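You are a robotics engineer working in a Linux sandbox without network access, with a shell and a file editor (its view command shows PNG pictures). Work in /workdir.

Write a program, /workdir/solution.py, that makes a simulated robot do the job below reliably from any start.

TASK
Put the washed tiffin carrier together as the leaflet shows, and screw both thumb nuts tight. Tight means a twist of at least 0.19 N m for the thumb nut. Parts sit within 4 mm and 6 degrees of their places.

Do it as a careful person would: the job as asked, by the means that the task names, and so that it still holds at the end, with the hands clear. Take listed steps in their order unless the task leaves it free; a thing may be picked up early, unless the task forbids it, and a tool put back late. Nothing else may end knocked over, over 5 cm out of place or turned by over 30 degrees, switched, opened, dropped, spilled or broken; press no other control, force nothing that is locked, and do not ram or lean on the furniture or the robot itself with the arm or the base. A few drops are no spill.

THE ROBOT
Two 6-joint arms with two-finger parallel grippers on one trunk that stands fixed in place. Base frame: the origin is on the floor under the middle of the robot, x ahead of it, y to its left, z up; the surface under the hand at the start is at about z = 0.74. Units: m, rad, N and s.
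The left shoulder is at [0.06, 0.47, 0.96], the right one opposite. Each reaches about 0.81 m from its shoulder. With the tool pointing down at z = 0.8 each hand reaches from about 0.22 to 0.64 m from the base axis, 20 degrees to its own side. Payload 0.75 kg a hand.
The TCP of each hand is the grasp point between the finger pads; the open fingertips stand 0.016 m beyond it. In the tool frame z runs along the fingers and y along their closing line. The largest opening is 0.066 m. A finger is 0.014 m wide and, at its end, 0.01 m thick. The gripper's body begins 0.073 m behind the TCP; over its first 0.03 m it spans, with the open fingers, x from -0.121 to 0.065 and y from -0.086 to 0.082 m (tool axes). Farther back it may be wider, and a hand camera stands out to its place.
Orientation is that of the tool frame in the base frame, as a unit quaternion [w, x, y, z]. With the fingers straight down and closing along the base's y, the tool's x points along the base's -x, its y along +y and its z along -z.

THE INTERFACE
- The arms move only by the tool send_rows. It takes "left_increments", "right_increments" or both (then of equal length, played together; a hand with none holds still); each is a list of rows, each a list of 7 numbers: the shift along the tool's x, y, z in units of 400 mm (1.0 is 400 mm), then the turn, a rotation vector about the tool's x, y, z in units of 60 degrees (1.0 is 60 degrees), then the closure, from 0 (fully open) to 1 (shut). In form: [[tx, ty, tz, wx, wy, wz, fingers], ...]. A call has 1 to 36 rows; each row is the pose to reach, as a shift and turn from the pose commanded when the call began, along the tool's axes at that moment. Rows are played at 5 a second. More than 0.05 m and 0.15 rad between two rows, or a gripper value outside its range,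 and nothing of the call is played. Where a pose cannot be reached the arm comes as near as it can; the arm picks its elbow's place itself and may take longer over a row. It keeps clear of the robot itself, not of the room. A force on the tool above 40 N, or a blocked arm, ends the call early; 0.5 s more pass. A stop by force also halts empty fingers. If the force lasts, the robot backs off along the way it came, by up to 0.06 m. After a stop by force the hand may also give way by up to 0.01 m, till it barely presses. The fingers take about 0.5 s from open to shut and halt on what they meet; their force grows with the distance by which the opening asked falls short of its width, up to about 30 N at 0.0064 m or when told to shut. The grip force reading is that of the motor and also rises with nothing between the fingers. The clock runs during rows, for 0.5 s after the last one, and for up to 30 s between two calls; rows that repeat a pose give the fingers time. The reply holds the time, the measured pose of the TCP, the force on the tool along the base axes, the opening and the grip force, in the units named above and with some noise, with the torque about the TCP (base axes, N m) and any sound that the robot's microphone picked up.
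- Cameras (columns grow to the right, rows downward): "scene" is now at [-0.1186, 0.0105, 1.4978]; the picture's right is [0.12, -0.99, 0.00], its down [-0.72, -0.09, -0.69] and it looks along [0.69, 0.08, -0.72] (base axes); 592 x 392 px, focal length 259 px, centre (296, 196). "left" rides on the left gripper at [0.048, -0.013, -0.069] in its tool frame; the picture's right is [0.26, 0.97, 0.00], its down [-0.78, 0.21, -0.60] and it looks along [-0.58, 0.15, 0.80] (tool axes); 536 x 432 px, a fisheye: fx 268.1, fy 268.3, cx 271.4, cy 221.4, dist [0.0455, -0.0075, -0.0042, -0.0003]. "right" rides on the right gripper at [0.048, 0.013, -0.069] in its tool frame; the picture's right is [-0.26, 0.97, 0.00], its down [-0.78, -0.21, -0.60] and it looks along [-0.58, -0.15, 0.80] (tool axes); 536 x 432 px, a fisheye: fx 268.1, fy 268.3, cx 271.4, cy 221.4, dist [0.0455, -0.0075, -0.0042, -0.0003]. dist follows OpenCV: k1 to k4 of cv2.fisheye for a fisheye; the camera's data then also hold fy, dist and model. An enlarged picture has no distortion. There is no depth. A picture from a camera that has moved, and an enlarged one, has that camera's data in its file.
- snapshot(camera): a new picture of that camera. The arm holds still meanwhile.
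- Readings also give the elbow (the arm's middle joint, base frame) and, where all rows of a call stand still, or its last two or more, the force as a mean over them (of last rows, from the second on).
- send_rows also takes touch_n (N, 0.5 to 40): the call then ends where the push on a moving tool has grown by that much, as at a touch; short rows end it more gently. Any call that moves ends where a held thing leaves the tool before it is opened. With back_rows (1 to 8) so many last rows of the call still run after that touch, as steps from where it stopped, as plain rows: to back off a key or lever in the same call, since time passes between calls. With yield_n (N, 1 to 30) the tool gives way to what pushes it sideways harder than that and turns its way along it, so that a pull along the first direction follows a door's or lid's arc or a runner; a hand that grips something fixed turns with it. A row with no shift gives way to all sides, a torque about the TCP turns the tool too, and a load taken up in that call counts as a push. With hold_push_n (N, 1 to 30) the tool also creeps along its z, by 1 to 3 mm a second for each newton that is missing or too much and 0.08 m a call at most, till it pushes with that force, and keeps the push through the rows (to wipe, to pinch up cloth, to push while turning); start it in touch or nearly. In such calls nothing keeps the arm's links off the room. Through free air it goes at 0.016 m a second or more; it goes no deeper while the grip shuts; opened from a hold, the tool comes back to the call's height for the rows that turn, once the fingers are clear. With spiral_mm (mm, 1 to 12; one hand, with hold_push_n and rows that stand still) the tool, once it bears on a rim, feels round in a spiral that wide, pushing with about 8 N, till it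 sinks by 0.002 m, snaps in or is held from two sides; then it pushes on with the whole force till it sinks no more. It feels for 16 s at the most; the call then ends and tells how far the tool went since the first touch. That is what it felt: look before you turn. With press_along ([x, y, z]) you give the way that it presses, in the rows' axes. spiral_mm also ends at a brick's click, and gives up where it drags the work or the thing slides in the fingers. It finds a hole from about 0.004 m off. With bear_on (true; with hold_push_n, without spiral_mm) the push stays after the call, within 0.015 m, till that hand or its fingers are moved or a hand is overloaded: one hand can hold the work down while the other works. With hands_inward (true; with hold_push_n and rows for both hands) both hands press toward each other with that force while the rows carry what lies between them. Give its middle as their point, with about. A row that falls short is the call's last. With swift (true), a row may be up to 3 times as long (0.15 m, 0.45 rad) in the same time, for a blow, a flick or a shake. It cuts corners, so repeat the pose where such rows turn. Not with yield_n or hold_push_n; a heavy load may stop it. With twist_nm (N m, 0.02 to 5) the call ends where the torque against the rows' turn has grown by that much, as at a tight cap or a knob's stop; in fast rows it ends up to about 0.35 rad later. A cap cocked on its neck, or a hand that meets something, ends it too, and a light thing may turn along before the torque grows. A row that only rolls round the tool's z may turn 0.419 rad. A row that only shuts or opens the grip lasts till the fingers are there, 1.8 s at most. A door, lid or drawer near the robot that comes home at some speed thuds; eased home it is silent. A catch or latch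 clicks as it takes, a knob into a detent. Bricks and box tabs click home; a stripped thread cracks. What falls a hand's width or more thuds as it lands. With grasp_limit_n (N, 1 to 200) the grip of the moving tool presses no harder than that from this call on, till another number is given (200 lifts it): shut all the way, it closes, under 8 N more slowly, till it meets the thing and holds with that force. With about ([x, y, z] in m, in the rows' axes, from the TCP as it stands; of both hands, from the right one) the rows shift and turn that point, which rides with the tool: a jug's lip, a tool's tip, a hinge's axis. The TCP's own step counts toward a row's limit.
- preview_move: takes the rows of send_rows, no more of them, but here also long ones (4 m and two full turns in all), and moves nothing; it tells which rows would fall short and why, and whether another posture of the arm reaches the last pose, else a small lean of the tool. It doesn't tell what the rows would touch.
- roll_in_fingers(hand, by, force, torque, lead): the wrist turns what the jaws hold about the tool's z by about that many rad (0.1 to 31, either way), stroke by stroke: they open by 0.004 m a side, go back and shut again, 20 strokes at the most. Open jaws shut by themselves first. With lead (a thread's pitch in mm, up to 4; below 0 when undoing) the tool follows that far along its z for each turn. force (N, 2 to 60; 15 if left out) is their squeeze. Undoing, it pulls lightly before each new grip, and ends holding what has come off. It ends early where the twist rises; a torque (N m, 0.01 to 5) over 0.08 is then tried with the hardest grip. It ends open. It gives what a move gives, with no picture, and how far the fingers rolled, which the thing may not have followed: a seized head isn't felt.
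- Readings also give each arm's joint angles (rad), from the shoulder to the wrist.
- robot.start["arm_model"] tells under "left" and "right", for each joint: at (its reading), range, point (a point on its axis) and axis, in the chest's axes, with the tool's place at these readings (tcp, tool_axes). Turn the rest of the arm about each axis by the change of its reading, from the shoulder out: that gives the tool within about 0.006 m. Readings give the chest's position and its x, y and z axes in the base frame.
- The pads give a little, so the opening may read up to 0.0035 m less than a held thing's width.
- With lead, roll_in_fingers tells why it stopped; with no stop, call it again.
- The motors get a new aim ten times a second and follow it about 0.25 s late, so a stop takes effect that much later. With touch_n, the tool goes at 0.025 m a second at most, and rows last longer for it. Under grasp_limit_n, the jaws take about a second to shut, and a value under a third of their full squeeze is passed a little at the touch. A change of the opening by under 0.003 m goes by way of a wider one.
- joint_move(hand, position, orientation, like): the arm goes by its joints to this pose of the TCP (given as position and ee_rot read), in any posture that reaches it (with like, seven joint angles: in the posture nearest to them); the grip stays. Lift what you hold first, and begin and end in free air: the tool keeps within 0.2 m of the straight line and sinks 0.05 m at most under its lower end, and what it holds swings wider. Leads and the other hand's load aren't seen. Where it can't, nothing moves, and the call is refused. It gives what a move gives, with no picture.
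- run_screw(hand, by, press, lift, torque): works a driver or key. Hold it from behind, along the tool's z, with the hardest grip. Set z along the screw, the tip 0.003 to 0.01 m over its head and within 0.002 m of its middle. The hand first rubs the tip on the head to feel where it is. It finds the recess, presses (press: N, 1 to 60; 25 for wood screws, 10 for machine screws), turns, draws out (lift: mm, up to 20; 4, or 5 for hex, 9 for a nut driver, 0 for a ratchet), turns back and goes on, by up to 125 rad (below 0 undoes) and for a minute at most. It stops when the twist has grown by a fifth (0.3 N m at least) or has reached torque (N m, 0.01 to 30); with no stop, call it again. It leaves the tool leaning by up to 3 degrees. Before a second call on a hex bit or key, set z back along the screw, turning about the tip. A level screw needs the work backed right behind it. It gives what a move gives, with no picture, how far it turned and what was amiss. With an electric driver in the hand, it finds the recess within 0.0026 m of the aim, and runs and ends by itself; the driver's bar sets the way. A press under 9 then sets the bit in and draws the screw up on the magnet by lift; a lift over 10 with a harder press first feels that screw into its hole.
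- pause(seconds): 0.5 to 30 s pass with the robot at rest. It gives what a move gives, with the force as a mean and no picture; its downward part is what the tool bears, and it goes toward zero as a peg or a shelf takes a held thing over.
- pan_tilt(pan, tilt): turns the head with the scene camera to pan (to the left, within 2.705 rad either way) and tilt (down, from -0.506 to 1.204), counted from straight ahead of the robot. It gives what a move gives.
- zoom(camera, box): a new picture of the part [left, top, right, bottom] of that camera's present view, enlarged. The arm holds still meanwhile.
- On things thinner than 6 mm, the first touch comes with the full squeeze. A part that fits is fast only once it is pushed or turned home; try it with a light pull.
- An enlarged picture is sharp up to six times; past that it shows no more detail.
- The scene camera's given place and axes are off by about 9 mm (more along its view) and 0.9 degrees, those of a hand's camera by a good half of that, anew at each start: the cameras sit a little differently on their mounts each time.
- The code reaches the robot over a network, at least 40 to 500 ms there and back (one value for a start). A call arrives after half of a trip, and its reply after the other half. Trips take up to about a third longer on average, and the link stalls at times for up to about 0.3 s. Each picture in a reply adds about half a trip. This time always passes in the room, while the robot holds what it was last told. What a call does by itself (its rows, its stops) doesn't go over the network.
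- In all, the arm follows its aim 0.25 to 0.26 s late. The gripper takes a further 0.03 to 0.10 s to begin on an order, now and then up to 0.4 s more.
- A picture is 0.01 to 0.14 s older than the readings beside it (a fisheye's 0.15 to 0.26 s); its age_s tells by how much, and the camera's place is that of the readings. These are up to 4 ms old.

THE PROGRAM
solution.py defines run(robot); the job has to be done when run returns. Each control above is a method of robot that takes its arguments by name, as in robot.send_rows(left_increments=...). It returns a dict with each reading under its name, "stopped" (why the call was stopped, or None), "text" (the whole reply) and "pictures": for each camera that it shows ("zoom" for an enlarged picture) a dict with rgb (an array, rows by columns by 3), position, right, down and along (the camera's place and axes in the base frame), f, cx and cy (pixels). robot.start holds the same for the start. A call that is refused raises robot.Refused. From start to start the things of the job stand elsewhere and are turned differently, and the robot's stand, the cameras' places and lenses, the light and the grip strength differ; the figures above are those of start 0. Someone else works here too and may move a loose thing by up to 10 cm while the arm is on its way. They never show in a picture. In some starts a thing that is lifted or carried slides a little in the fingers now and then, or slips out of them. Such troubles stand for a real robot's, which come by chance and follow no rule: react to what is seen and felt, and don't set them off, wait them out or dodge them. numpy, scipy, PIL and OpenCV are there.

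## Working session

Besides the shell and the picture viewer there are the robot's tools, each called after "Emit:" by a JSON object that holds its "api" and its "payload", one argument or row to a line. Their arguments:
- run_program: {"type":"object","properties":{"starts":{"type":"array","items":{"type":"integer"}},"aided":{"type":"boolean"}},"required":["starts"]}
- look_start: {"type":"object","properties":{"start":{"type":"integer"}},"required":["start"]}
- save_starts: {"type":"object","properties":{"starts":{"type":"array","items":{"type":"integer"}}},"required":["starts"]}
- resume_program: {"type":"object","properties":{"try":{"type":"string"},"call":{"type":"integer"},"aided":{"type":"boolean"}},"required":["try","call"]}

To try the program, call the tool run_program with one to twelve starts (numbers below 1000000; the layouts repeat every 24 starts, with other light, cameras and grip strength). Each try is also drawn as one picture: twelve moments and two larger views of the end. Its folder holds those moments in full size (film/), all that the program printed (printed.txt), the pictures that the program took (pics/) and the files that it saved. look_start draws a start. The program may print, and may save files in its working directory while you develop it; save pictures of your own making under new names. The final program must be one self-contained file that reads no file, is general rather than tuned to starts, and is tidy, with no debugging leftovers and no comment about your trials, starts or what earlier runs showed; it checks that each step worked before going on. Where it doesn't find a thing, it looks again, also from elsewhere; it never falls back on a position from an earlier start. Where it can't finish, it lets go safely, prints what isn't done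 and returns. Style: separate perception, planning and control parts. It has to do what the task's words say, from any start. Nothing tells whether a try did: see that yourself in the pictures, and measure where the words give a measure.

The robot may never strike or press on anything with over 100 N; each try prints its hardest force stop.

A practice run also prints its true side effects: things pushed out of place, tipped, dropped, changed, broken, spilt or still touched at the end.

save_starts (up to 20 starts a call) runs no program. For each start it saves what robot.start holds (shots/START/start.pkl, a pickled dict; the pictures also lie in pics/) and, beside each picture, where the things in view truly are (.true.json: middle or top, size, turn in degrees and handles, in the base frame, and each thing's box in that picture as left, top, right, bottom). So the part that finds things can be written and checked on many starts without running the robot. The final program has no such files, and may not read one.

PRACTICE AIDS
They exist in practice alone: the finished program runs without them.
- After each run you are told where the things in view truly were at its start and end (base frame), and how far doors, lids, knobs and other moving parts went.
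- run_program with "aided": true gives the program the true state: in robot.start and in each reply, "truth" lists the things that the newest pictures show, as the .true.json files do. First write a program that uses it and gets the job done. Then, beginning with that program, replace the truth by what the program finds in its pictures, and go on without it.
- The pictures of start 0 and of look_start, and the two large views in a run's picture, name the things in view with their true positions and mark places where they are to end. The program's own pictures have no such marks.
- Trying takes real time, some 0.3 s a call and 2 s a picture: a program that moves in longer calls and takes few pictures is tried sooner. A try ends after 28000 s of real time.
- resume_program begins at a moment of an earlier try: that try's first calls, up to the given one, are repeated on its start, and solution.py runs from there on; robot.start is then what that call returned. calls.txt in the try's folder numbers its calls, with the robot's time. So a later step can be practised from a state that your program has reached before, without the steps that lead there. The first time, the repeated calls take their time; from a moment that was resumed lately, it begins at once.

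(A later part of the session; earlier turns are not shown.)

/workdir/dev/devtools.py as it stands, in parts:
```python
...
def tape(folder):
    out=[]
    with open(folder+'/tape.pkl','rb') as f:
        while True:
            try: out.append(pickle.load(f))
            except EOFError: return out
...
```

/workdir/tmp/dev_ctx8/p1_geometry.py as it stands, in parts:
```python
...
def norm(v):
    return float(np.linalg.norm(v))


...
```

View /workdir/tmp/ramp.png

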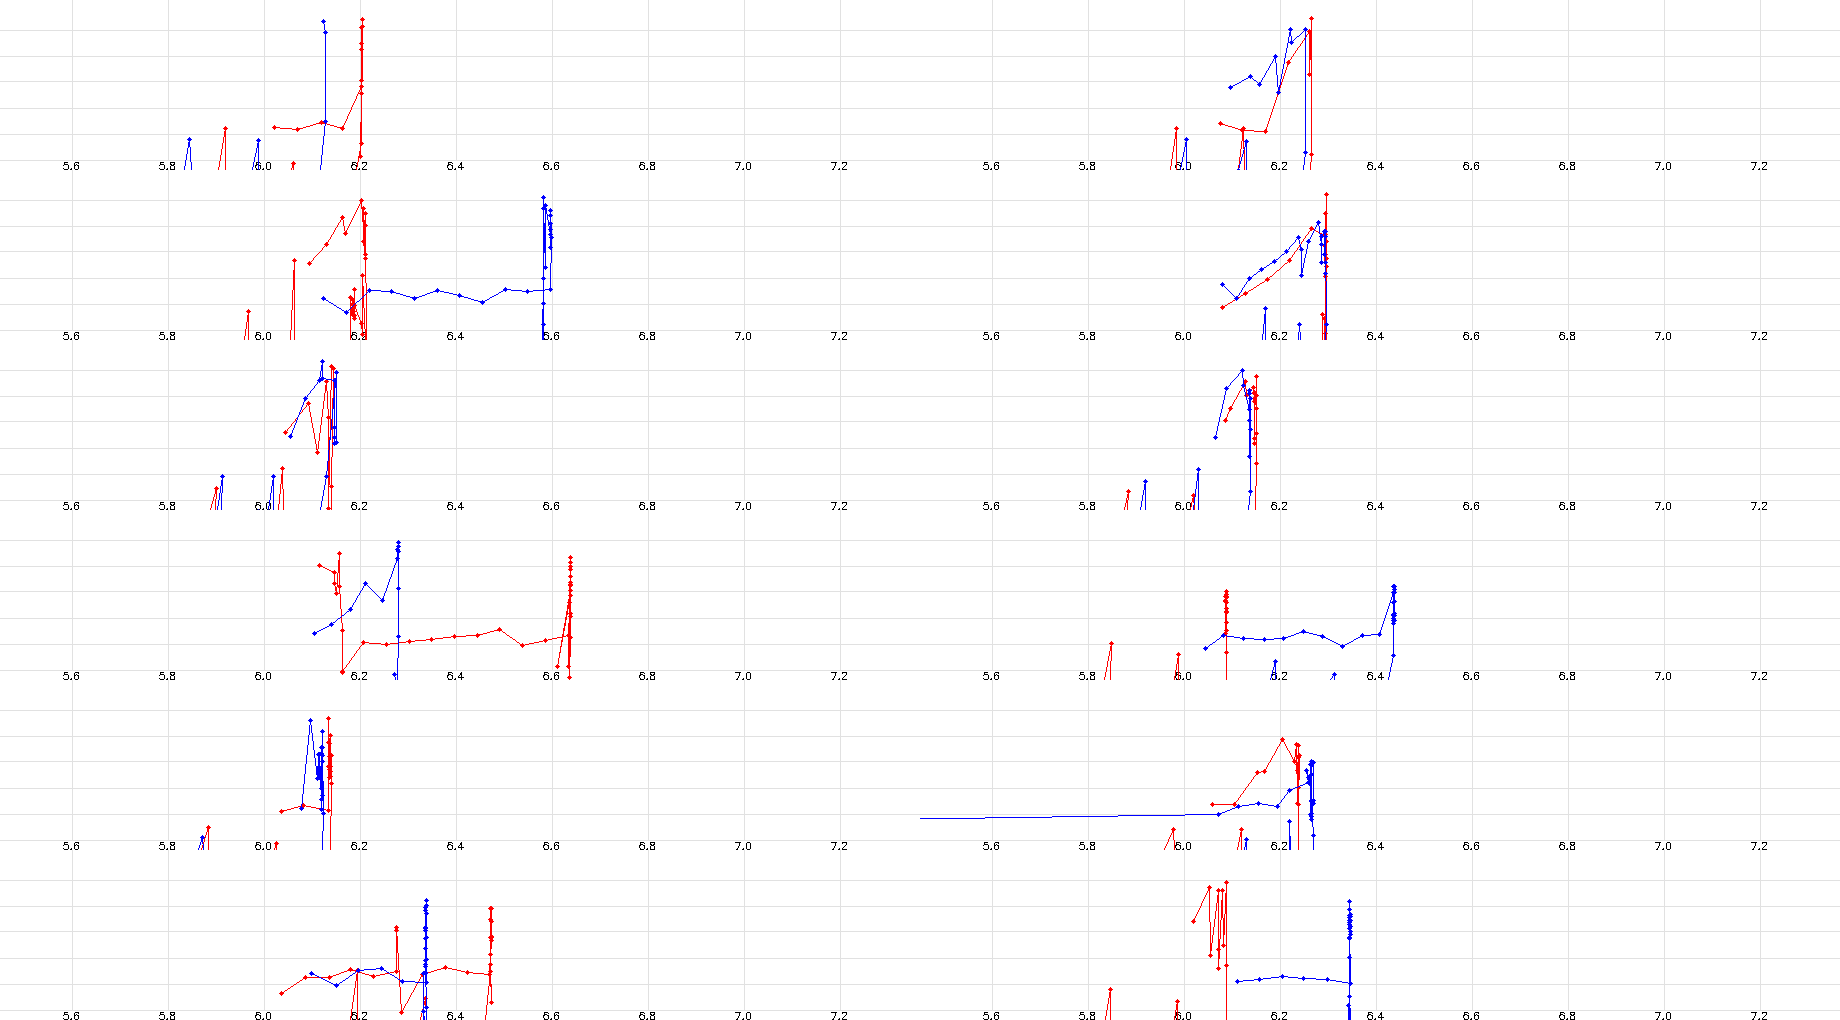

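```bash
cd /workdir/dev; python hts.py 035_start31 035_start90 035_start37 | cut -c1-200 | head -70; cat hz.py | cut -c1-260; python - <<'E'
import devtools as D
T=D.tape('/workdir/runs/035_start31')
for t in T[720][2]['truth']: print({k:v for k,v in t.items() if k not in('box',)})
E
```

```text
## 035_start31
#482 L4.83 R5.50 t6/33/61 t56/83/111 f0/91/181 t106/133/161 l155/171/187 h165/201/237 n170/178/187 n169/178/186
#491 L5.51 R5.50 t6/33/61 t56/83/111 f0/91/181 t106/133/161 l155/171/187 h165/201/237 n169/178/186 n169/178/186
#567 L5.51 R6.37 t6/34/61 t56/84/111 f0/91/181 t106/134/161 l155/171/187 h165/201/237 n169/178/186 n169/177/186
#648 L5.85 R6.36 t6/33/61 t56/83/111 f0/91/181 t106/133/161 l155/171/187 h165/201/237 n169/177/186 n169/177/186
#665 L6.08 R6.36 t6/33/61 t56/83/111 f0/91/181 t106/133/161 l155/171/187 h165/201/237 n169/177/186 n169/177/186
#693 L6.07 R5.85 t6/33/61 t56/83/111 f0/91/181 t106/133/161 l155/171/187 h165/201/237 n169/177/186 n169/178/186
#730 L6.07 R6.97 t6/33/61 t56/83/111 f0/91/181 t106/133/161 l155/171/187 h165/201/237 n169/177/186 n169/177/186
#761 L6.07 R6.96 t6/34/61 t56/83/111 f0/91/181 t106/133/161 l155/171/187 h165/201/237 n169/177/186 n169/177/186
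#762 L6.07 R6.96 t6/33/61 t56/83/111 f0/91/181 t106/133/161 l155/171/187 h165/201/237 n169/177/186 n169/177/186
## 035_start90
#423 L4.82 R5.56 t6/33/61 t56/83/111 f0/91/181 t106/133/161 l155/171/187 h165/201/237 n170/179/187 n169/178/186
#433 L5.51 R5.56 t6/33/61 t56/83/111 f0/91/181 t106/133/161 l155/171/187 h165/201/237 n169/178/186 n169/178/186
#507 L5.51 R6.80 t6/34/62 t56/84/112 f0/91/181 t106/134/162 l155/171/188 h165/201/238 n169/178/186 n168/177/186
#538 L5.51 R6.80 t6/34/62 t56/84/112 f0/91/181 t106/134/162 l155/171/188 h164/201/238 n169/178/186 n168/177/186
#566 L5.51 R6.80 t6/34/62 t56/84/112 f0/91/181 t106/134/162 l155/171/188 h165/201/238 n169/178/186 n168/177/186
#587 L5.51 R6.80 t6/34/62 t56/84/112 f0/91/181 t106/134/162 l155/171/188 h164/201/238 n169/178/187 n168/177/186
#602 L5.51 R6.80 t6/34/62 t56/84/112 f0/91/181 t106/134/162 l155/171/188 h165/201/238 n169/178/186 n168/177/186
#611 L5.51 R6.80 t6/34/62 t56/84/112 f0/91/181 t106/134/162 l155/171/188 h164/201/238 n169/178/186 n168/177/186
#614 L5.51 R6.80 t6/34/62 t56/84/112 f0/91/181 t106/134/162 l155/171/188 h165/201/238 n169/178/186 n168/177/186
#674 L5.51 R6.80 t6/34/62 t56/84/112 f0/91/181 t106/134/162 l155/171/188 h165/201/237 n169/178/186 n168/177/186
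## 035_start37
#426 L5.50 R4.81 t6/33/61 t56/83/111 f0/91/181 t106/133/161 l155/171/187 h165/201/237 n169/178/186 n170/179/187
#436 L5.50 R5.52 t6/33/61 t56/83/111 f0/91/181 t106/133/161 l155/171/187 h165/201/237 n169/178/186 n169/178/186
#504 L6.19 R5.51 t6/33/61 t56/83/111 f0/91/181 t106/133/161 l155/171/187 h165/201/237 n169/177/186 n169/178/186
#626 L6.19 R5.81 t6/33/61 t56/83/111 f0/91/181 t106/133/161 l155/171/187 h165/201/237 n169/177/186 n169/178/186
#671 L6.18 R6.86 t6/33/61 t56/83/111 f0/91/181 t106/133/161 l155/171/187 h165/201/237 n169/177/186 n169/177/186
#707 L6.14 R6.86 t6/34/61 t56/83/111 f0/91/181 t106/133/161 l155/171/187 h165/201/237 n169/177/186 n169/177/186
#716 L6.14 R6.85 t5/33/61 t55/83/111 f0/91/181 t105/133/161 l154/171/187 h164/200/237 n169/177/186 n168/176/185
#752 L6.14 R5.84 t6/33/61 t56/83/111 f0/91/181 t106/133/161 l155/171/187 h165/201/237 n169/177/186 n169/177/186
#769 L6.14 R6.13 t6/33/61 t56/83/111 f0/91/181 t106/133/161 l155/171/187 h165/201/237 n169/177/186 n169/177/186
#797 L5.83 R6.13 t6/33/61 t56/83/111 f0/91/181 t106/133/161 l155/171/187 h165/201/237 n169/177/186 n169/177/186
#810 L6.09 R6.13 t6/33/61 t56/83/111 f0/91/181 t106/133/161 l155/171/187 h165/201/237 n169/177/186 n169/177/186
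import sys,numpy as np, devtools as D
run,side,lo,hi=sys.argv[1],sys.argv[2],int(sys.argv[3]),int(sys.argv[4]); T=D.tape('/workdir/runs/'+run); last=None; tot=0; yaw=None
for i in range(lo,hi):
    n,a,r=T[i]; tr=r.get('truth') or []; g=lambda nm:[t for t in tr if t['name']==nm]
    if not g('carrier frame') or len(g('thumb nut'))<2: continue
    fr=g('carrier frame')[0]; N=sorted(g('thumb nut'),key=lambda t:t['centre'][1]*(1 if side=='R' else -1)); y=N[0]['yaw']-fr['yaw']
    tot+=0 if yaw is None else -((y-yaw+180)%360-180)/360; yaw=y
    z=lambda t:'%d/%d/%d'%(round(t['foot_top_z'][0]*1000)-750,round(t['centre'][2]*1000)-750,round(t['foot_top_z'][1]*1000)-750)+('t%d'%t['tilt'] if t['tilt'] else '')
    s='H %s lid %s top %s nut %s other %s fr %s'%(z(g('carrying handle')[0]),z(g('tin lid')[0]),z(max(g('food tin'),key=lambda t:t['centre'][2])),z(N[0]),z(N[1]),z(fr))
    if s!=last: print('#%d %+.2f'%(i,tot),s)
    last=s
print('end %+.2f'%tot)
{'name': 'carrier frame', 'centre': [0.358, -0.028, 0.841], 'size': [0.168, 0.128, 0.181], 'yaw': 86.0, 'tilt': 0, 'foot_top_z': [0.75, 0.931]}
{'name': 'food tin', 'centre': [0.358, -0.028, 0.783], 'size': [0.166, 0.121, 0.055], 'yaw': -93.0, 'tilt': 0, 'foot_top_z': [0.756, 0.811]}
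{'name': 'food tin', 'centre': [0.358, -0.029, 0.833], 'size': [0.166, 0.121, 0.055], 'yaw': 86.0, 'tilt': 0, 'foot_top_z': [0.806, 0.861]}
{'name': 'food tin', 'centre': [0.358, -0.029, 0.883], 'size': [0.166, 0.121, 0.055], 'yaw': 86.0, 'tilt': 0, 'foot_top_z': [0.855, 0.911]}
{'name': 'tin lid', 'centre': [0.357, -0.029, 0.921], 'size': [0.122, 0.122, 0.032], 'yaw': 161.0, 'tilt': 0, 'foot_top_z': [0.904, 0.937]}
{'name': 'carrying handle', 'centre': [0.358, -0.028, 0.95], 'size': [0.172, 0.026, 0.072], 'yaw': -94.0, 'tilt': 0, 'foot_top_z': [0.914, 0.987]}
{'name': 'thumb nut', 'centre': [0.363, 0.045, 0.927], 'size': [0.026, 0.026, 0.017], 'yaw': -167.0, 'tilt': 0, 'foot_top_z': [0.919, 0.936]}
{'name': 'thumb nut', 'centre': [0.352, -0.102, 0.927], 'size': [0.026, 0.026, 0.017], 'yaw': 149.0, 'tilt': 0, 'foot_top_z': [0.918, 0.935]}
{'name': 'brown draining board', 'centre': [0.458, 0.006, 0.745], 'size': [0.66, 0.36, 0.01], 'yaw': -91.0, 'tilt': 0, 'foot_top_z': [0.74, 0.75]}
```

```bash
cd /workdir/dev; cat off2.py | cut -c1-240; python - <<'E'
import devtools as D
T=D.tape('/workdir/runs/035_start31')
for i in range(662,682):
    n,a,r=T[i]; print(i,n,{k:v for k,v in a.items() if 'incr' not in k}, [k for k in (r.get('truth') or [{}])[0]])
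E
ls ../runs/035_start31/pics | head -5;  ls ../runs/035_start31/pics | wc -l
```

```text
import sys,re,numpy as np, devtools as D
w=lambda a:(a+90)%180-90
def offs(T,lo,hi,side):
    P=[]
    for n,a,r in T[lo:hi+1]:
        tr=r.get('truth') or []; g=lambda nm:[t for t in tr if t['name']==nm]
        if not(g('carrier frame') and g('carrying handle') and len(g('thumb nut'))==2): continue
        fr,H,N=g('carrier frame')[0],g('carrying handle')[0],g('thumb nut'); N.sort(key=lambda t:t['centre'][1]*(1 if side=='R' else -1))
        mid=(np.array(N[0]['centre'])+N[1]['centre']+fr['centre'])[:2]/3; u=(np.array(N[0]['centre'])-N[1]['centre'])[:2]; u/=np.linalg.norm(u); v=np.array([-u[1],u[0]])
        d=(np.array(H['centre'][:2])-mid)*1000; L=g('tin lid'); top=max(g('food tin'),key=lambda t:t['centre'][2]); e=(np.array(top['centre'][:2])-mid)*1000
        P.append([d@u,d@v,w(H['yaw']-fr['yaw']),e@u,e@v,w(top['yaw']-fr['yaw'])])
    m=np.mean(P,0); return 'out %5.2f tan %5.2f (c %5.2f yaw %5.2f) lug %5.2f %5.2f n%d'%(m[0],m[1]+m[2]*1.29,m[1],m[2],m[3],m[4]+m[5]*1.29,len(P))
OFF={('31',3),('37',2),('81',2),('81',4),('90',1)}
for s in sys.argv[2:]:
    run='/workdir/runs/%s_start%s'%(sys.argv[1],s); T=D.tape(run); ph=[]
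    for line in open(run+'/log.txt'):
        if m:=re.search(r'#(\d+) X phase (\d)',line): ph.append([int(m[2]),int(m[1])+15,None,None])
        if m:=re.search(r'#(\d+) X ([LR]) o',line): ph[-1][2:]=int(m[1]),m[2]
    for p,lo,hi,side in ph[:4]: print(s,p,side,offs(T,lo,hi,side),'OFF' if (s,p) in OFF else '')
662 send_rows {} ['name', 'centre', 'size', 'yaw', 'tilt', 'foot_top_z']
663 send_rows {} ['name', 'centre', 'size', 'yaw', 'tilt', 'foot_top_z']
664 send_rows {} ['name', 'centre', 'size', 'yaw', 'tilt', 'foot_top_z']
665 snapshot {'camera': 'left'} ['name', 'centre', 'size', 'yaw', 'tilt', 'foot_top_z']
666 zoom {'camera': 'scene', 'box': [258.3004461821294, 160.24635130238076, 356.96711284879603, 225.57968463571407]} ['name', 'centre', 'size', 'yaw', 'tilt', 'foot_top_z']
667 send_rows {} ['name', 'centre', 'size', 'yaw', 'tilt', 'foot_top_z']
668 snapshot {'camera': 'left'} ['name', 'centre', 'size', 'yaw', 'tilt', 'foot_top_z']
669 zoom {'camera': 'scene', 'box': [258.3196024154799, 160.3548770509395, 356.9862690821465, 225.68821038427282]} ['name', 'centre', 'size', 'yaw', 'tilt', 'foot_top_z']
670 send_rows {} ['name', 'centre', 'size', 'yaw', 'tilt', 'foot_top_z']
671 send_rows {'grasp_limit_n': 8} ['name', 'centre', 'size', 'yaw', 'tilt', 'foot_top_z']
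672 send_rows {} ['name', 'centre', 'size', 'yaw', 'tilt', 'foot_top_z']
673 send_rows {} ['name', 'centre', 'size', 'yaw', 'tilt', 'foot_top_z']
674 snapshot {'camera': 'right'} ['name', 'centre', 'size', 'yaw', 'tilt', 'foot_top_z']
675 zoom {'camera': 'scene', 'box': [258.7576993403342, 160.29046189684237, 357.42436600700086, 225.6237952301757]} ['name', 'centre', 'size', 'yaw', 'tilt', 'foot_top_z']
676 send_rows {} ['name', 'centre', 'size', 'yaw', 'tilt', 'foot_top_z']
677 snapshot {'camera': 'right'} ['name', 'centre', 'size', 'yaw', 'tilt', 'foot_top_z']
678 zoom {'camera': 'scene', 'box': [258.65233300827936, 160.45215902288035, 357.318999674946, 225.78549235621367]} ['name', 'centre', 'size', 'yaw', 'tilt', 'foot_top_z']
679 send_rows {} ['name', 'centre', 'size', 'yaw', 'tilt', 'foot_top_z']
680 send_rows {} ['name', 'centre', 'size', 'yaw', 'tilt', 'foot_top_z']
681 send_rows {} ['name', 'centre', 'size', 'yaw', 'tilt', 'foot_top_z']
000_left.json
000_left.png
000_right.json
000_right.png
000_scene.json
706
```

```bash
cd /workdir/dev; python off2.py 035 25 31 37 48 54 76 77 81 82 90; sed -n 1,188p p3_parts.py | grep -n -i -A14 -E "def (handle|nut)_" | cut -c1-200
```

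```text
25 1 L out  1.16 tan -0.04 (c  0.50 yaw -0.42) lug  0.37 -1.36 n86 
25 2 R out -1.31 tan -1.24 (c -0.51 yaw -0.57) lug -0.29  0.70 n46 
25 3 L out  1.09 tan -0.86 (c  0.28 yaw -0.89) lug  0.37 -2.20 n18 
25 4 R out -1.34 tan -1.14 (c -0.43 yaw -0.55) lug -0.37  0.56 n31 
31 1 R out -0.50 tan  0.32 (c  0.32 yaw  0.00) lug  0.33  0.24 n88 
31 2 L out  0.47 tan -0.97 (c -0.22 yaw -0.58) lug -0.40 -1.14 n38 
31 3 R out -0.47 tan  0.05 (c -0.00 yaw  0.04) lug  0.46  0.08 n47 OFF
31 4 L out  0.46 tan  1.19 (c  0.18 yaw  0.79) lug -0.37 -0.58 n19 
37 1 L out  1.34 tan  0.45 (c  0.81 yaw -0.28) lug  0.85 -0.51 n71 
37 2 R out -1.26 tan -0.97 (c -0.58 yaw -0.30) lug -0.76  0.93 n116 OFF
37 3 L out  1.09 tan  1.10 (c  1.10 yaw  0.00) lug  0.58 -0.78 n18 
37 4 R out -1.20 tan -1.78 (c -1.08 yaw -0.54) lug -0.45  1.34 n50 
48 1 R out  1.34 tan  0.31 (c  0.55 yaw -0.19) lug  0.67 -0.53 n80 
48 2 L out -1.46 tan -0.93 (c -0.08 yaw -0.66) lug -1.02 -0.15 n38 
48 3 R out  1.45 tan -1.16 (c  0.13 yaw -1.00) lug  0.97 -1.69 n19 
48 4 L out -1.74 tan -0.90 (c  0.01 yaw -0.70) lug -1.05 -0.33 n20 
54 1 R out  0.61 tan  1.29 (c  1.06 yaw  0.17) lug  1.13  1.33 n75 
54 2 L out -1.03 tan -1.06 (c -1.06 yaw  0.00) lug -1.22 -0.36 n43 
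54 3 R out  0.53 tan  1.20 (c  1.20 yaw  0.00) lug  1.46  1.17 n21 
54 4 L out -0.82 tan -1.04 (c -1.04 yaw  0.00) lug -0.82 -0.47 n25 
76 1 R out  0.44 tan  0.50 (c  0.73 yaw -0.18) lug  1.62  0.14 n67 
76 2 L out -1.42 tan -0.89 (c -0.67 yaw -0.17) lug -1.85 -0.13 n40 
76 3 R out  1.18 tan -0.64 (c  0.27 yaw -0.71) lug  1.70 -0.79 n17 
76 4 L out -1.10 tan -0.44 (c -0.23 yaw -0.16) lug -2.10 -0.20 n25 
77 1 L out  1.27 tan  0.86 (c  0.28 yaw  0.46) lug  0.54 -1.07 n79 
77 2 R out -1.25 tan  0.75 (c -0.30 yaw  0.82) lug -0.41  2.04 n44 
77 3 L out  1.26 tan  0.67 (c  0.06 yaw  0.47) lug  0.33 -1.10 n19 
77 4 R out -1.51 tan  0.43 (c -0.24 yaw  0.52) lug -0.64  1.26 n25 
81 1 L out  0.93 tan  1.57 (c  1.04 yaw  0.41) lug -0.14  0.10 n76 
81 2 R out -1.06 tan -1.05 (c -0.89 yaw -0.12) lug -0.00  0.17 n41 OFF
81 3 L out  0.95 tan  0.38 (c  0.83 yaw -0.35) lug  0.02 -0.29 n17 
81 4 R out -1.01 tan -1.19 (c -0.86 yaw -0.26) lug  0.01  0.09 n23 OFF
82 1 L out  0.39 tan  0.44 (c  0.90 yaw -0.36) lug  1.31 -0.41 n76 
82 2 R out -0.53 tan -1.46 (c -0.99 yaw -0.36) lug -1.32  0.42 n47 
82 3 L out  0.07 tan -0.08 (c  0.83 yaw -0.71) lug  1.11 -0.32 n17 
82 4 R out -0.40 tan -1.30 (c -1.06 yaw -0.19) lug -1.14  0.13 n26 
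90 1 R out  0.75 tan  1.65 (c  1.13 yaw  0.40) lug  0.95  0.65 n67 OFF
90 2 L out -1.50 tan -0.68 (c -1.18 yaw  0.39) lug -1.54  1.16 n18 
90 3 R out  1.10 tan  1.45 (c  1.31 yaw  0.11) lug  1.19 -0.05 n18 
90 4 L out -0.81 tan -1.33 (c -1.33 yaw  0.00) lug -1.11  0.64 n15 
72:def handle_shape():
73-    shape = Shape()
74-    for k in (1, -1):
75-        shape.path([mm(k * 38, 13, 3), mm(k * 86, 13, 3), mm(k * 86, -13, 3), mm(k * 38, -13, 3)])
76-        shape.circle(EX * k * ROD_X + EZ * FOOT_TOP, 4.05 * MM, weight=2)
77-        shape.path([mm(k * 36.5, 13, 4), mm(k * 36.5, 13, 72), mm(k * 36.5, -13, 72), mm(k * 36.5, -13, 4)], weight=0.6)
78-        shape.path([mm(k * 34.2, 13, 4), mm(k * 34.2, 13, 72), mm(k * 34.2, -13, 72), mm(k * 34.2, -13, 4)], weight=0.6)
79-        shape.box(mm(k * 34.5, -12.7, 0), mm(k * 36.2, 12.7, 71.7))
80-        shape.box(mm(k * 36.2, -12.7, 0), mm(k * 85.7, 12.7, 2.7))
81-    shape.limb(mm(-33, 0, 0) + EZ * BAR_Z, mm(33, 0, 0) + EZ * BAR_Z, 7.7 * MM, shade=1, weight=2)
82-    shape.hull([mm(x, 7.3 * np.cos(a), 7.3 * np.sin(a)) + EZ * BAR_Z for x in (34, -34) for a in np.arange(12) * 30 * DEG])
83-    return shape
84-
85-
86:def nut_shape():
87-    shape = Shape(spacing=0.6 * MM, mesh=4 * MM)
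88-    for z in (5.5, 16.7):
89-        shape.circle(mm(0, 0, z), NUT_RADIUS, shade=CONTOUR)
90-    shape.limb(mm(0, 0, 6), mm(0, 0, 16), NUT_RADIUS + 0.2 * MM, shade=1)
91-    shape.circle(EZ * NUT_TOP, 3.3 * MM, shade=1, weight=3)
92-    shape.circle(mm(0, 0, 0), 3.3 * MM, shade=1)
93-    shape.circle(mm(0, 0, 0.2), 7.5 * MM, shade=CONTOUR)
94-    shape.limb(mm(0, 0, 0.5), mm(0, 0, 5), 7.5 * MM, shade=1)
95-    shape.cylinder((0, 0), 12.2 * MM, 5.8 * MM, 16.6 * MM)
96-    shape.cylinder((0, 0), 7.1 * MM, 0.4 * MM, 5.8 * MM)
97-    return shape
98-
99-
100-def board_shape():
```

```bash
cd /workdir/dev; cat > zst.py <<'E'
import sys,numpy as np, devtools as D
for run in sys.argv[1:]:
    T=D.tape('/workdir/runs/'+run); st={}; out={'L':[],'R':[]}
    probe=[int(l.split('#')[1].split()[0]) for l in open('/workdir/runs/'+run+'/log.txt') if '= probe' in l]
    for i,(n,a,r) in enumerate(T):
        tr=r.get('truth') or []; fr=[t for t in tr if t['name']=='carrier frame']
        if not fr: continue
        fr=fr[0]
        for t in tr:
            if t['name']=='thumb nut' and 0.92<t['centre'][2]<0.9345 and np.hypot(*(np.array(t['centre'][:2])-fr['centre'][:2]))<0.08:
                side='L' if t['centre'][1]>fr['centre'][1] else 'R'; yaw=t['yaw']-fr['yaw']; h='left' if side=='L' else 'right'
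                s=st.setdefault(side,dict(yaw=yaw,total=0,last=None)); o=330 if s['total']<2100 else 180
                s['total']+=-((yaw-s['yaw']+o)%360-o); s['yaw']=yaw
                if s['total']>6.3*360:
                    z='%d/%d/%d'%tuple(round(v*1000)-750-100 for v in (t['foot_top_z'][0],t['centre'][2],t['foot_top_z'][1]))
                    who='' if n!='send_rows' else ('own' if h+'_increments' in a else 'oth')
                    if z!=s['last']: out[side].append('#%d%s %.2f:%s'%(i,who,s['total']/360,z))
                    s['last']=z
    for k,v in out.items():
        if v: print(run,k,'probe',probe,'end',len(T),' | '.join(v if len(v)<14 else v[:3]+['..']+v[-10:]))
E
python zst.py $(ls ../runs | grep -E "^03[125]")
```

```text
031_start25 R probe [] end 741 #477own 6.34:68/77/85 | #488own 6.81:68/76/85 | #496own 6.86:68/77/85 | #499own 6.99:68/76/85 | #505own 7.17:68/77/85 | #506own 7.17:68/76/85 | #514oth 7.17:68/77/86 | #551oth 7.17:68/77/85 | #552oth 7.16:68/77/86
031_start31 R probe [] end 603 #521own 6.31:69/77/86 | #522own 6.34:68/77/86 | #523own 6.38:68/77/85 | #524own 6.42:68/77/86 | #525own 6.45:68/77/85 | #536own 6.82:68/76/85 | #561oth 7.24:68/77/86
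032_start76 R probe [710] end 802 #528own 6.31:69/77/86 | #530own 6.36:68/77/85 | #533oth 6.36:69/77/86 | .. | #602own 6.60:68/77/85 | #604own 6.60:68/77/86 | #605own 6.60:68/77/85 | #610oth 6.60:69/77/86 | #644oth 6.59:68/77/86 | #647oth 6.59:67/77/86 | #648oth 6.59:68/77/86 | #653oth 6.59:69/77/86 | #658oth 6.59:68/77/86 | #659oth 6.58:69/77/86
032_start80 L probe [710] end 741 #568own 6.30:69/77/86 | #569own 6.35:68/77/86 | #572own 6.49:68/77/85 | .. | #652own 6.61:69/77/86 | #654own 6.61:68/77/85 | #656oth 6.61:69/77/86 | #675oth 6.61:68/77/85 | #691own 6.64:68/77/86 | #692own 6.64:68/77/85 | #693own 6.63:69/78/86 | #694own 6.64:68/77/85 | #700oth 6.64:69/77/86 | #740oth 6.64:68/77/86
032_start82 L probe [784] end 878 #648own 6.33:68/77/85 | #657oth 6.47:69/77/86 | #686oth 6.47:68/77/86 | .. | #711oth 6.47:68/77/85 | #735oth 6.47:69/77/86 | #764oth 6.47:68/77/86 | #765oth 6.47:69/77/86 | #766oth 6.47:68/77/86 | #768oth 6.47:69/77/86 | #769oth 6.47:68/77/86 | #771oth 6.47:69/77/86 | #794oth 6.47:68/77/85 | #813own 6.32:69/77/86
032_start82 R probe [784] end 878 #581own 6.34:68/77/86 | #582own 6.34:68/77/85 | #585oth 6.34:69/77/86 | .. | #771own 6.34:69/78/86 | #772own 6.34:69/77/86 | #794own 6.34:68/77/85 | #805oth 6.34:69/77/86 | #806oth 6.34:68/77/85 | #813oth 6.34:68/77/86 | #814oth 6.34:68/77/85 | #829own 6.34:69/77/86 | #871own 6.33:69/78/86 | #872own 6.33:69/77/86
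032_start89 R probe [756] end 849 #655own 6.33:69/77/86 | #656own 6.37:68/77/86 | #657own 6.41:68/77/85 | #669oth 6.44:69/77/86 | #766oth 6.44:68/77/85
032_start95 R probe [723] end 817 #561own 6.35:69/77/86 | #562own 6.35:68/77/85 | #565oth 6.35:69/77/86 | #628own 6.34:69/78/86 | #631own 6.34:69/77/86 | #701own 6.34:69/78/86 | #707own 6.34:69/77/86
035_start25 L probe [] end 760 #483own 6.30:69/77/86 | #610oth 6.31:68/77/86 | #611oth 6.31:69/77/86 | #717own 6.31:69/78/86 | #718own 6.31:70/79/88 | #719own 6.31:69/77/86 | #741own 6.30:69/78/86 | #742own 6.30:69/77/86
035_start31 R probe [] end 816 #535own 6.33:69/77/86 | #709own 6.45:68/77/86 | #710own 6.50:68/77/85 | #721own 6.97:69/77/86 | #782own 6.97:68/77/86 | #784own 6.96:69/77/86 | #806own 6.97:69/78/86 | #807own 6.96:69/78/87 | #808own 6.96:69/77/86
035_start37 R probe [] end 833 #575own 6.31:69/77/86 | #577own 6.38:68/77/85 | #591own 6.89:68/76/85 | .. | #659own 6.87:68/76/85 | #662own 6.90:68/77/85 | #663own 6.90:68/76/85 | #666oth 6.86:69/77/86 | #688oth 6.86:68/77/86 | #689oth 6.86:69/77/86 | #713oth 6.85:68/76/85 | #723own 6.81:68/77/85 | #736own 6.34:68/77/86 | #737own 6.30:69/77/86
035_start90 R probe [] end 680 #478own 6.34:68/77/85 | #490own 6.80:69/77/86 | #493own 6.80:68/77/86 | #592own 6.80:69/77/86 | #593own 6.80:70/79/88 | #594own 6.80:68/77/86 | #670own 6.80:69/77/86 | #671own 6.80:69/78/86 | #672own 6.80:68/77/86
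```

```bash
cd /workdir/dev; python hz.py 031_start31 R 505 600 | cut -c1-170; python hz.py 031_start25 R 470 560 | cut -c1-170; python hz.py 035_start31 R 692 730 | cut -c1-170;  grep -E "stroke" ../runs/031_start31/log.txt | tail -22 | cut -c1-100
```

```text
#505 +0.00 H 165/201/237 lid 155/171/187 top 106/133/161 nut 169/177/186 other 170/179/187 fr 0/91/181
#512 +0.15 H 165/201/238 lid 155/171/187 top 106/134/161 nut 169/177/186 other 170/179/187 fr 0/91/181
#513 +0.18 H 165/201/238 lid 155/171/187 top 106/133/161 nut 169/177/186 other 170/179/187 fr 0/91/181
#519 +0.40 H 164/201/238 lid 155/171/187 top 106/133/161 nut 169/177/186 other 170/178/187 fr 0/91/181
#520 +0.44 H 164/201/238 lid 155/171/187 top 106/133/161 nut 169/177/186 other 170/179/187 fr 0/91/181
#521 +0.48 H 164/201/238t1 lid 155/171/187 top 106/134/161 nut 169/177/186 other 170/179/187 fr 0/91/181
#522 +0.51 H 164/201/238t1 lid 155/171/187 top 106/133/161 nut 168/177/186 other 170/179/187 fr 0/91/181
#523 +0.55 H 164/201/238t1 lid 155/171/187 top 106/133/161 nut 168/177/185 other 170/179/187 fr 0/91/181
#524 +0.59 H 164/201/238t1 lid 155/171/187 top 106/134/161 nut 168/177/186 other 170/179/187 fr 0/91/181
#525 +0.62 H 164/201/238t1 lid 155/171/187 top 106/133/161 nut 168/177/185 other 170/179/187 fr 0/91/181
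#527 +0.69 H 164/201/238t1 lid 155/171/187 top 106/134/161 nut 168/177/185 other 170/179/187 fr 0/91/182
#528 +0.73 H 164/201/238t1 lid 155/171/187 top 106/134/161 nut 168/177/185 other 170/179/187 fr 0/91/181
#529 +0.77 H 164/201/238t1 lid 155/171/187 top 106/133/161 nut 168/177/185 other 170/179/187 fr 0/91/181
#530 +0.81 H 164/201/238t1 lid 155/171/188 top 106/134/161 nut 168/177/185 other 170/179/187 fr 0/91/181
#531 +0.84 H 164/201/238t1 lid 154/171/187 top 106/133/161 nut 168/177/185 other 170/179/187 fr 0/91/181
#533 +0.91 H 164/201/238t1 lid 154/171/188 top 106/133/161 nut 168/177/185 other 170/179/187 fr 0/91/181
#534 +0.95 H 164/201/238t1 lid 154/171/187 top 105/133/161 nut 168/177/185 other 170/179/187 fr 0/91/181
#535 +0.99 H 164/201/238t1 lid 154/171/187 top 105/133/161 nut 168/177/185 other 170/178/187 fr 0/91/181
#536 +0.99 H 164/201/238t1 lid 154/171/188 top 105/133/161 nut 168/176/185 other 170/179/187 fr 0/91/181
#547 +1.13 H 164/201/238t1 lid 154/171/188 top 105/134/162 nut 168/176/185 other 170/179/187 fr 0/91/182
#549 +1.21 H 164/201/238t1 lid 154/171/188 top 105/133/162 nut 168/176/185 other 170/179/187 fr 0/91/181
#550 +1.24 H 164/201/238t1 lid 154/171/188t1 top 105/133/162 nut 168/176/185 other 170/179/187 fr 0/91/181
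#552 +1.31 H 163/201/238t1 lid 154/171/188t1 top 105/133/162 nut 168/176/185 other 170/179/187 fr 0/91/181
#557 +1.41 H 164/201/238t1 lid 154/171/188t1 top 105/133/162 nut 168/176/185 other 170/179/187 fr 0/91/182
#558 +1.41 H 163/201/238t1 lid 154/171/188t1 top 105/133/162 nut 168/176/185 other 170/179/187 fr 0/91/181
#561 +1.41 H 164/201/238t1 lid 154/171/188t1 top 105/134/162t1 nut 168/177/186t1 other 170/179/187 fr 0/91/181
end +1.41
#470 +0.00 H 165/201/238 lid 155/171/187 top 106/134/161 nut 169/177/186 other 170/179/187 fr 0/91/182
#471 +0.05 H 165/201/237 lid 155/171/187 top 106/134/161 nut 169/177/186 other 170/179/187 fr 0/91/182
#472 +0.09 H 165/201/237 lid 155/171/187 top 106/134/161 nut 169/177/186 other 170/179/187 fr 0/91/181
#473 +0.14 H 165/201/238 lid 155/171/187 top 106/133/161 nut 169/177/186 other 170/179/187 fr 0/91/181
#474 +0.19 H 164/201/238 lid 155/171/187 top 106/133/161 nut 169/177/186 other 170/178/187 fr 0/91/181
#476 +0.28 H 164/201/238t1 lid 155/171/187 top 106/134/161 nut 169/177/186 other 170/179/187 fr 0/91/181
#477 +0.33 H 164/201/238t1 lid 155/171/187 top 106/133/161 nut 168/177/185 other 170/179/187 fr 0/91/181
#478 +0.38 H 164/201/238t1 lid 155/171/187 top 106/133/161 nut 168/177/185 other 170/178/187 fr 0/91/181
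#479 +0.42 H 164/201/238t1 lid 155/171/187 top 106/134/161 nut 168/177/185 other 170/179/187 fr 0/91/181
#481 +0.52 H 164/201/238t1 lid 155/171/187 top 106/133/161 nut 168/177/185 other 170/179/187 fr 0/91/181
#488 +0.80 H 164/201/238t1 lid 154/171/187 top 106/133/161 nut 168/176/185 other 170/179/187 fr 0/91/181
#496 +0.85 H 164/201/238t1 lid 155/171/187 top 106/133/161 nut 168/177/185 other 170/179/187 fr 0/91/182
#497 +0.89 H 164/201/238t1 lid 155/171/187 top 106/133/161 nut 168/177/185 other 170/178/187 fr 0/91/181
#499 +0.99 H 164/201/238t1 lid 154/171/187 top 106/133/161 nut 168/176/185 other 170/179/187 fr 0/91/181
#501 +1.08 H 164/201/238t1 lid 154/171/187 top 105/133/161 nut 168/176/185 other 170/179/187 fr 0/91/181
#502 +1.12 H 163/201/238t1 lid 154/171/187 top 105/133/161 nut 168/176/185 other 170/179/187 fr 0/91/182
#503 +1.16 H 163/201/238t1 lid 154/171/187 top 105/133/161 nut 168/176/185 other 170/179/187 fr 0/91/181
#504 +1.16 H 163/201/238t1 lid 154/171/187 top 105/133/161 nut 168/176/185 other 170/178/187 fr 0/91/181
#505 +1.16 H 164/201/238t1 lid 155/171/187 top 106/134/161 nut 168/177/185 other 170/178/187 fr 0/91/182
#506 +1.16 H 164/201/238t1 lid 154/171/187 top 106/133/161 nut 168/176/185 other 170/179/187 fr 0/91/182
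#508 +1.16 H 163/201/238t1 lid 154/171/187 top 105/133/161 nut 168/176/185 other 170/179/187 fr 0/91/181
#509 +1.16 H 163/201/238t1 lid 154/171/187 top 105/133/161 nut 168/176/185 other 170/178/187 fr 0/91/181
#510 +1.16 H 163/201/238t1 lid 154/171/187 top 105/133/161 nut 168/176/185 other 170/179/187 fr 0/91/181
#514 +1.17 H 164/201/238t1 lid 155/171/187 top 106/133/161 nut 168/177/186t1 other 170/179/187 fr 0/91/181
#529 +1.16 H 165/201/238t1 lid 155/171/187 top 106/133/161 nut 168/177/186t1 other 170/179/187 fr 0/91/181
#530 +1.16 H 164/201/238t1 lid 155/171/187 top 106/133/161 nut 168/177/186t1 other 170/179/187 fr 0/91/181
#531 +1.16 H 164/201/238t1 lid 155/171/188 top 106/133/161 nut 168/177/186t1 other 170/179/187 fr 0/91/181
#534 +1.16 H 164/201/238t1 lid 155/171/188 top 106/134/161 nut 168/177/186t1 other 170/179/187 fr 0/91/181
#540 +1.16 H 164/201/238t1 lid 155/171/188 top 106/134/162 nut 168/177/186t1 other 170/179/187 fr 0/91/181
#542 +1.16 H 164/201/238t1 lid 155/171/187 top 106/133/161 nut 168/177/186t1 other 170/179/187 fr 0/91/181
#544 +1.16 H 164/201/238t1 lid 155/171/188 top 106/133/161 nut 168/177/186t1 other 170/179/187 fr 0/91/181
#545 +1.16 H 164/201/238t1 lid 155/171/188 top 106/134/161 nut 168/177/186t1 other 170/179/187 fr 0/91/181
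#550 +1.16 H 164/201/238t1 lid 154/171/188 top 106/134/162 nut 168/177/186t1 other 170/179/187 fr 0/91/181
#551 +1.16 H 164/201/238t1 lid 155/171/188 top 106/134/162 nut 168/177/185 other 170/179/187 fr 0/91/181
#552 +1.16 H 164/201/238t1 lid 155/171/188 top 106/133/161 nut 168/177/186t1 other 170/179/187 fr 0/91/181
#553 +1.16 H 164/201/238t1 lid 155/171/188 top 106/134/161 nut 168/177/186t1 other 170/179/187 fr 0/91/181
end +1.16
#692 +0.00 H 165/201/237 lid 155/171/187 top 106/133/161 nut 169/178/186 other 169/177/186 fr 0/91/181
#699 +0.14 H 165/201/237 lid 155/171/187 top 106/133/161 nut 169/177/186 other 169/177/186 fr 0/91/181
#709 +0.61 H 164/201/237 lid 155/171/187 top 106/133/161 nut 168/177/186 other 169/177/186 fr 0/91/181
#710 +0.65 H 164/201/237 lid 155/171/187 top 106/133/161 nut 168/177/185 other 169/177/186 fr 0/91/181
#716 +0.93 H 164/200/237 lid 155/171/187 top 106/133/161 nut 168/177/185 other 169/177/186 fr 0/91/181
#718 +1.03 H 164/200/237 lid 154/171/187 top 106/133/161 nut 168/177/185 other 169/177/186 fr 0/91/181
#719 +1.07 H 164/200/237 lid 154/171/187 top 105/133/161 nut 168/177/185 other 169/177/186 fr 0/91/181
#721 +1.12 H 165/201/237 lid 155/171/187 top 106/133/161 nut 169/177/186 other 169/177/186 fr 0/91/181
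end +1.12
1049.3 #482 stroke 1 of 8 friction 0.06 [0.06 0.04 0.04]
1054.8 #485 stroke 2 of 8 friction 0.06 [0.01 0.02 0.02]
1060.2 #488 stroke 3 of 8 friction 0.06 [0.04 0.04 0.06]
1065.6 #491 stroke 4 of 8 friction 0.06 [0.05 0.02 0.02]
1071.2 #494 stroke 5 of 8 friction 0.06 [0.06 0.04 0.03]
1076.6 #497 stroke 6 of 8 friction 0.06 [0.05 0.01 0.04]
1082.0 #500 stroke 7 of 8 friction 0.06 [0.06 0.04 0.04]
1097.2 #511 stroke 0 of 9 friction 0.06 [0.04 0.09 0.05]
1102.6 #514 stroke 1 of 9 friction 0.06 [0.05 0.04 0.07]
1107.8 #517 stroke 2 of 9 friction 0.06 [0.05 0.02 0.  ]
1113.2 #520 stroke 3 of 9 friction 0.06 [0.03 0.06 0.06]
1118.4 #523 stroke 4 of 9 friction 0.06 [0.03 0.09 0.07]
1123.6 #526 stroke 5 of 9 friction 0.06 [0.06 0.07 0.08]
1129.0 #529 stroke 6 of 9 friction 0.06 [0.13 0.05 0.06]
1134.5 #532 stroke 7 of 9 friction 0.06 [0.08 0.1  0.07]
1139.9 #535 stroke 8 of 9 friction 0.06 [0.1  0.08 0.09]
1155.1 #546 stroke 0 of 9 friction 0.08 [0.06 0.06 0.04]
1160.3 #549 stroke 1 of 9 friction 0.08 [0.07 0.06 0.09]
1165.7 #552 stroke 2 of 9 friction 0.08 [0.11 0.05 0.08]
1171.3 #555 stroke 3 of 9 friction 0.08 [0.08 0.09 0.25]
1175.6 #557 stroke 4 of 9 friction 0.08 [0.26 0.45]
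1223.8 #588 stroke 0 of 7 friction 0.07 [0.42]
```

```bash
cd /workdir/dev; cat > zst2.py <<'E'
import sys,numpy as np, devtools as D
for arg in sys.argv[1:]:
    run,side,lo,hi=arg.split(':'); T=D.tape('/workdir/runs/'+run); R={}; last=None; out=[]; h='left' if side=='L' else 'right'; o='right' if side=='L' else 'left'
    for i,(n,a,r) in enumerate(T[:int(hi)]):
        R.update(r); tr=r.get('truth') or []; N=sorted([t for t in tr if t['name']=='thumb nut'],key=lambda t:t['centre'][1]*(1 if side=='R' else -1))
        if i<int(lo) or len(N)<2: continue
        def hs(h,t):
            d=np.linalg.norm(np.array(R[h+'_position'])-t['centre'])
            return '-' if d>0.035 else 'G' if R[h+'_gripper_width']<0.029 else 'o'
        s=hs(h,N[0])+hs(o,N[1])+('ON' if round(N[0]['foot_top_z'][1]*1000)>935 else '..')
        if s!=last: out.append('%d:%s'%(i,s))
        last=s
    print(arg,' '.join(out))
E
python zst2.py 032_start76:R:560:710 032_start80:L:575:741 032_start82:L:650:812 032_start89:R:657:800 035_start37:R:660:725 035_start31:R:718:816 031_start25:R:504:741 031_start31:R:556:603 035_start90:R:488:680
```

```text
032_start76:R:560:710 560:GGON 566:GoON 568:G-ON 569:o-ON 570:--ON 580:-oON 583:-G.. 588:oG.. 595:GGON 597:GG.. 598:GGON 599:GG.. 601:GGON 602:GG.. 604:GGON 605:GG.. 607:oG.. 609:-G.. 610:-oON 611:--ON 621:o-ON 624:G-ON 629:GoON 636:GGON 651:G-ON 660:o-ON 661:--ON 677:-oON 681:-GON 686:oGON 693:GGON 697:oGON 699:-GON 700:-oON 701:--ON
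032_start80:L:575:741 575:GG.. 584:oG.. 586:-G.. 587:-oON 588:--ON 598:o-ON 602:G-ON 607:GoON 615:GGON 620:GoON 622:G-ON 623:o-ON 624:--ON 634:-oON 638:-G.. 643:oG.. 650:GG.. 652:GGON 654:GG.. 655:-G.. 656:-oON 657:--ON 668:-oON 675:-G.. 680:oG.. 688:GG.. 691:GGON 692:GG.. 693:GGON 694:GG.. 697:oG.. 699:-G.. 700:-oON 701:--ON 716:o-ON 720:G-ON 725:GoON 735:GGON
032_start82:L:650:812 650:GG.. 654:oG.. 656:-G.. 657:-oON 658:--ON 668:o-ON 671:G-ON 676:GoON 684:GGON 693:GoON 695:G-ON 696:o-ON 697:--ON 707:-oON 711:-G.. 716:oG.. 723:GG.. 732:oG.. 734:-G.. 735:-oON 736:--ON 746:o-ON 749:G-ON 754:GoON 762:GGON 771:GoON 773:G-ON 774:o-ON 775:--ON 790:-oON 794:-G.. 799:oG.. 805:GG.. 811:oG..
032_start89:R:657:800 657:GG.. 666:oG.. 668:-G.. 669:-oON 670:--ON 680:o-ON 683:G-ON 688:GoON 695:GGON 704:GoON 706:G-ON 707:o-ON 708:--ON 718:-oON 721:-GON 726:oGON 734:GGON 743:oGON 745:-GON 746:-oON 747:--ON 762:-oON 766:-G.. 771:oG.. 778:GG.. 784:oG.. 785:GG.. 786:GGON 791:oGON 792:GGON 798:oGON
035_start37:R:660:725 660:GG.. 663:oG.. 665:-G.. 666:-oON 667:--ON 673:o-ON 676:G-ON 681:GoON 686:GGON 691:GoON 697:GGON 699:GoON 701:G-ON 702:o-ON 703:--ON 709:-oON 713:-G.. 718:oG.. 723:GG..
035_start31:R:718:816 718:GG.. 721:GGON 722:oGON 724:-GON 725:-oON 726:--ON 732:o-ON 735:G-ON 740:GoON 746:GGON 751:GoON 757:GGON 759:GoON 761:GGON 763:GoON 766:G-ON 767:o-ON 768:--ON 775:o-ON 781:G-ON 786:--ON 801:o-ON 806:G-ON 808:o-ON 810:G-ON 812:o-ON 815:--ON
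031_start25:R:504:741 504:GG.. 511:oG.. 513:-G.. 514:-oON 515:--ON 525:o-ON 529:G-ON 534:GoON 542:GGON 551:Go.. 552:GoON 553:G-ON 554:o-ON 555:--ON 570:o-ON 574:G-ON 579:GoON 587:GGON 592:G-ON 593:o-ON 594:--ON 605:o-ON 609:G-ON 614:GoON 622:GGON 643:GoON 645:G-ON 646:o-ON 647:--ON 662:o-ON 665:G-ON 670:GoON 678:GGON 687:GoON 689:G-ON 690:o-ON 691:--ON 706:o-ON 710:G-ON 715:GoON 723:GGON 732:GoON 734:G-ON 735:o-ON 736:--ON
031_start31:R:556:603 556:GG.. 558:oG.. 560:-G.. 561:-oON 562:--ON 572:o-ON 576:G-ON 581:GoON 588:GGON 589:GoON 591:G-ON 592:o-ON 593:--ON
035_start90:R:488:680 488:GG.. 490:GGON 493:oGON 496:GGON 501:oGON 504:GGON 506:oGON 512:GGON 517:oGON 520:GGON 522:oGON 524:-GON 525:-oON 526:--ON 532:o-ON 535:G-ON 540:GoON 545:GGON 547:GoON 550:GGON 551:GoON 556:GGON 558:GoON 560:G-ON 561:o-ON 562:--ON 568:-oON 571:-GON 576:oGON 581:GGON 586:oGON 592:GGON 594:oGON 596:-GON 597:-oON 598:--ON 604:o-ON 608:G-ON 613:GoON 619:GGON 620:GoON 625:GGON 627:GoON 644:G-ON 645:o-ON 646:--ON 653:o-ON 659:G-ON 664:o-ON 670:G-ON 672:o-ON 679:--ON
```

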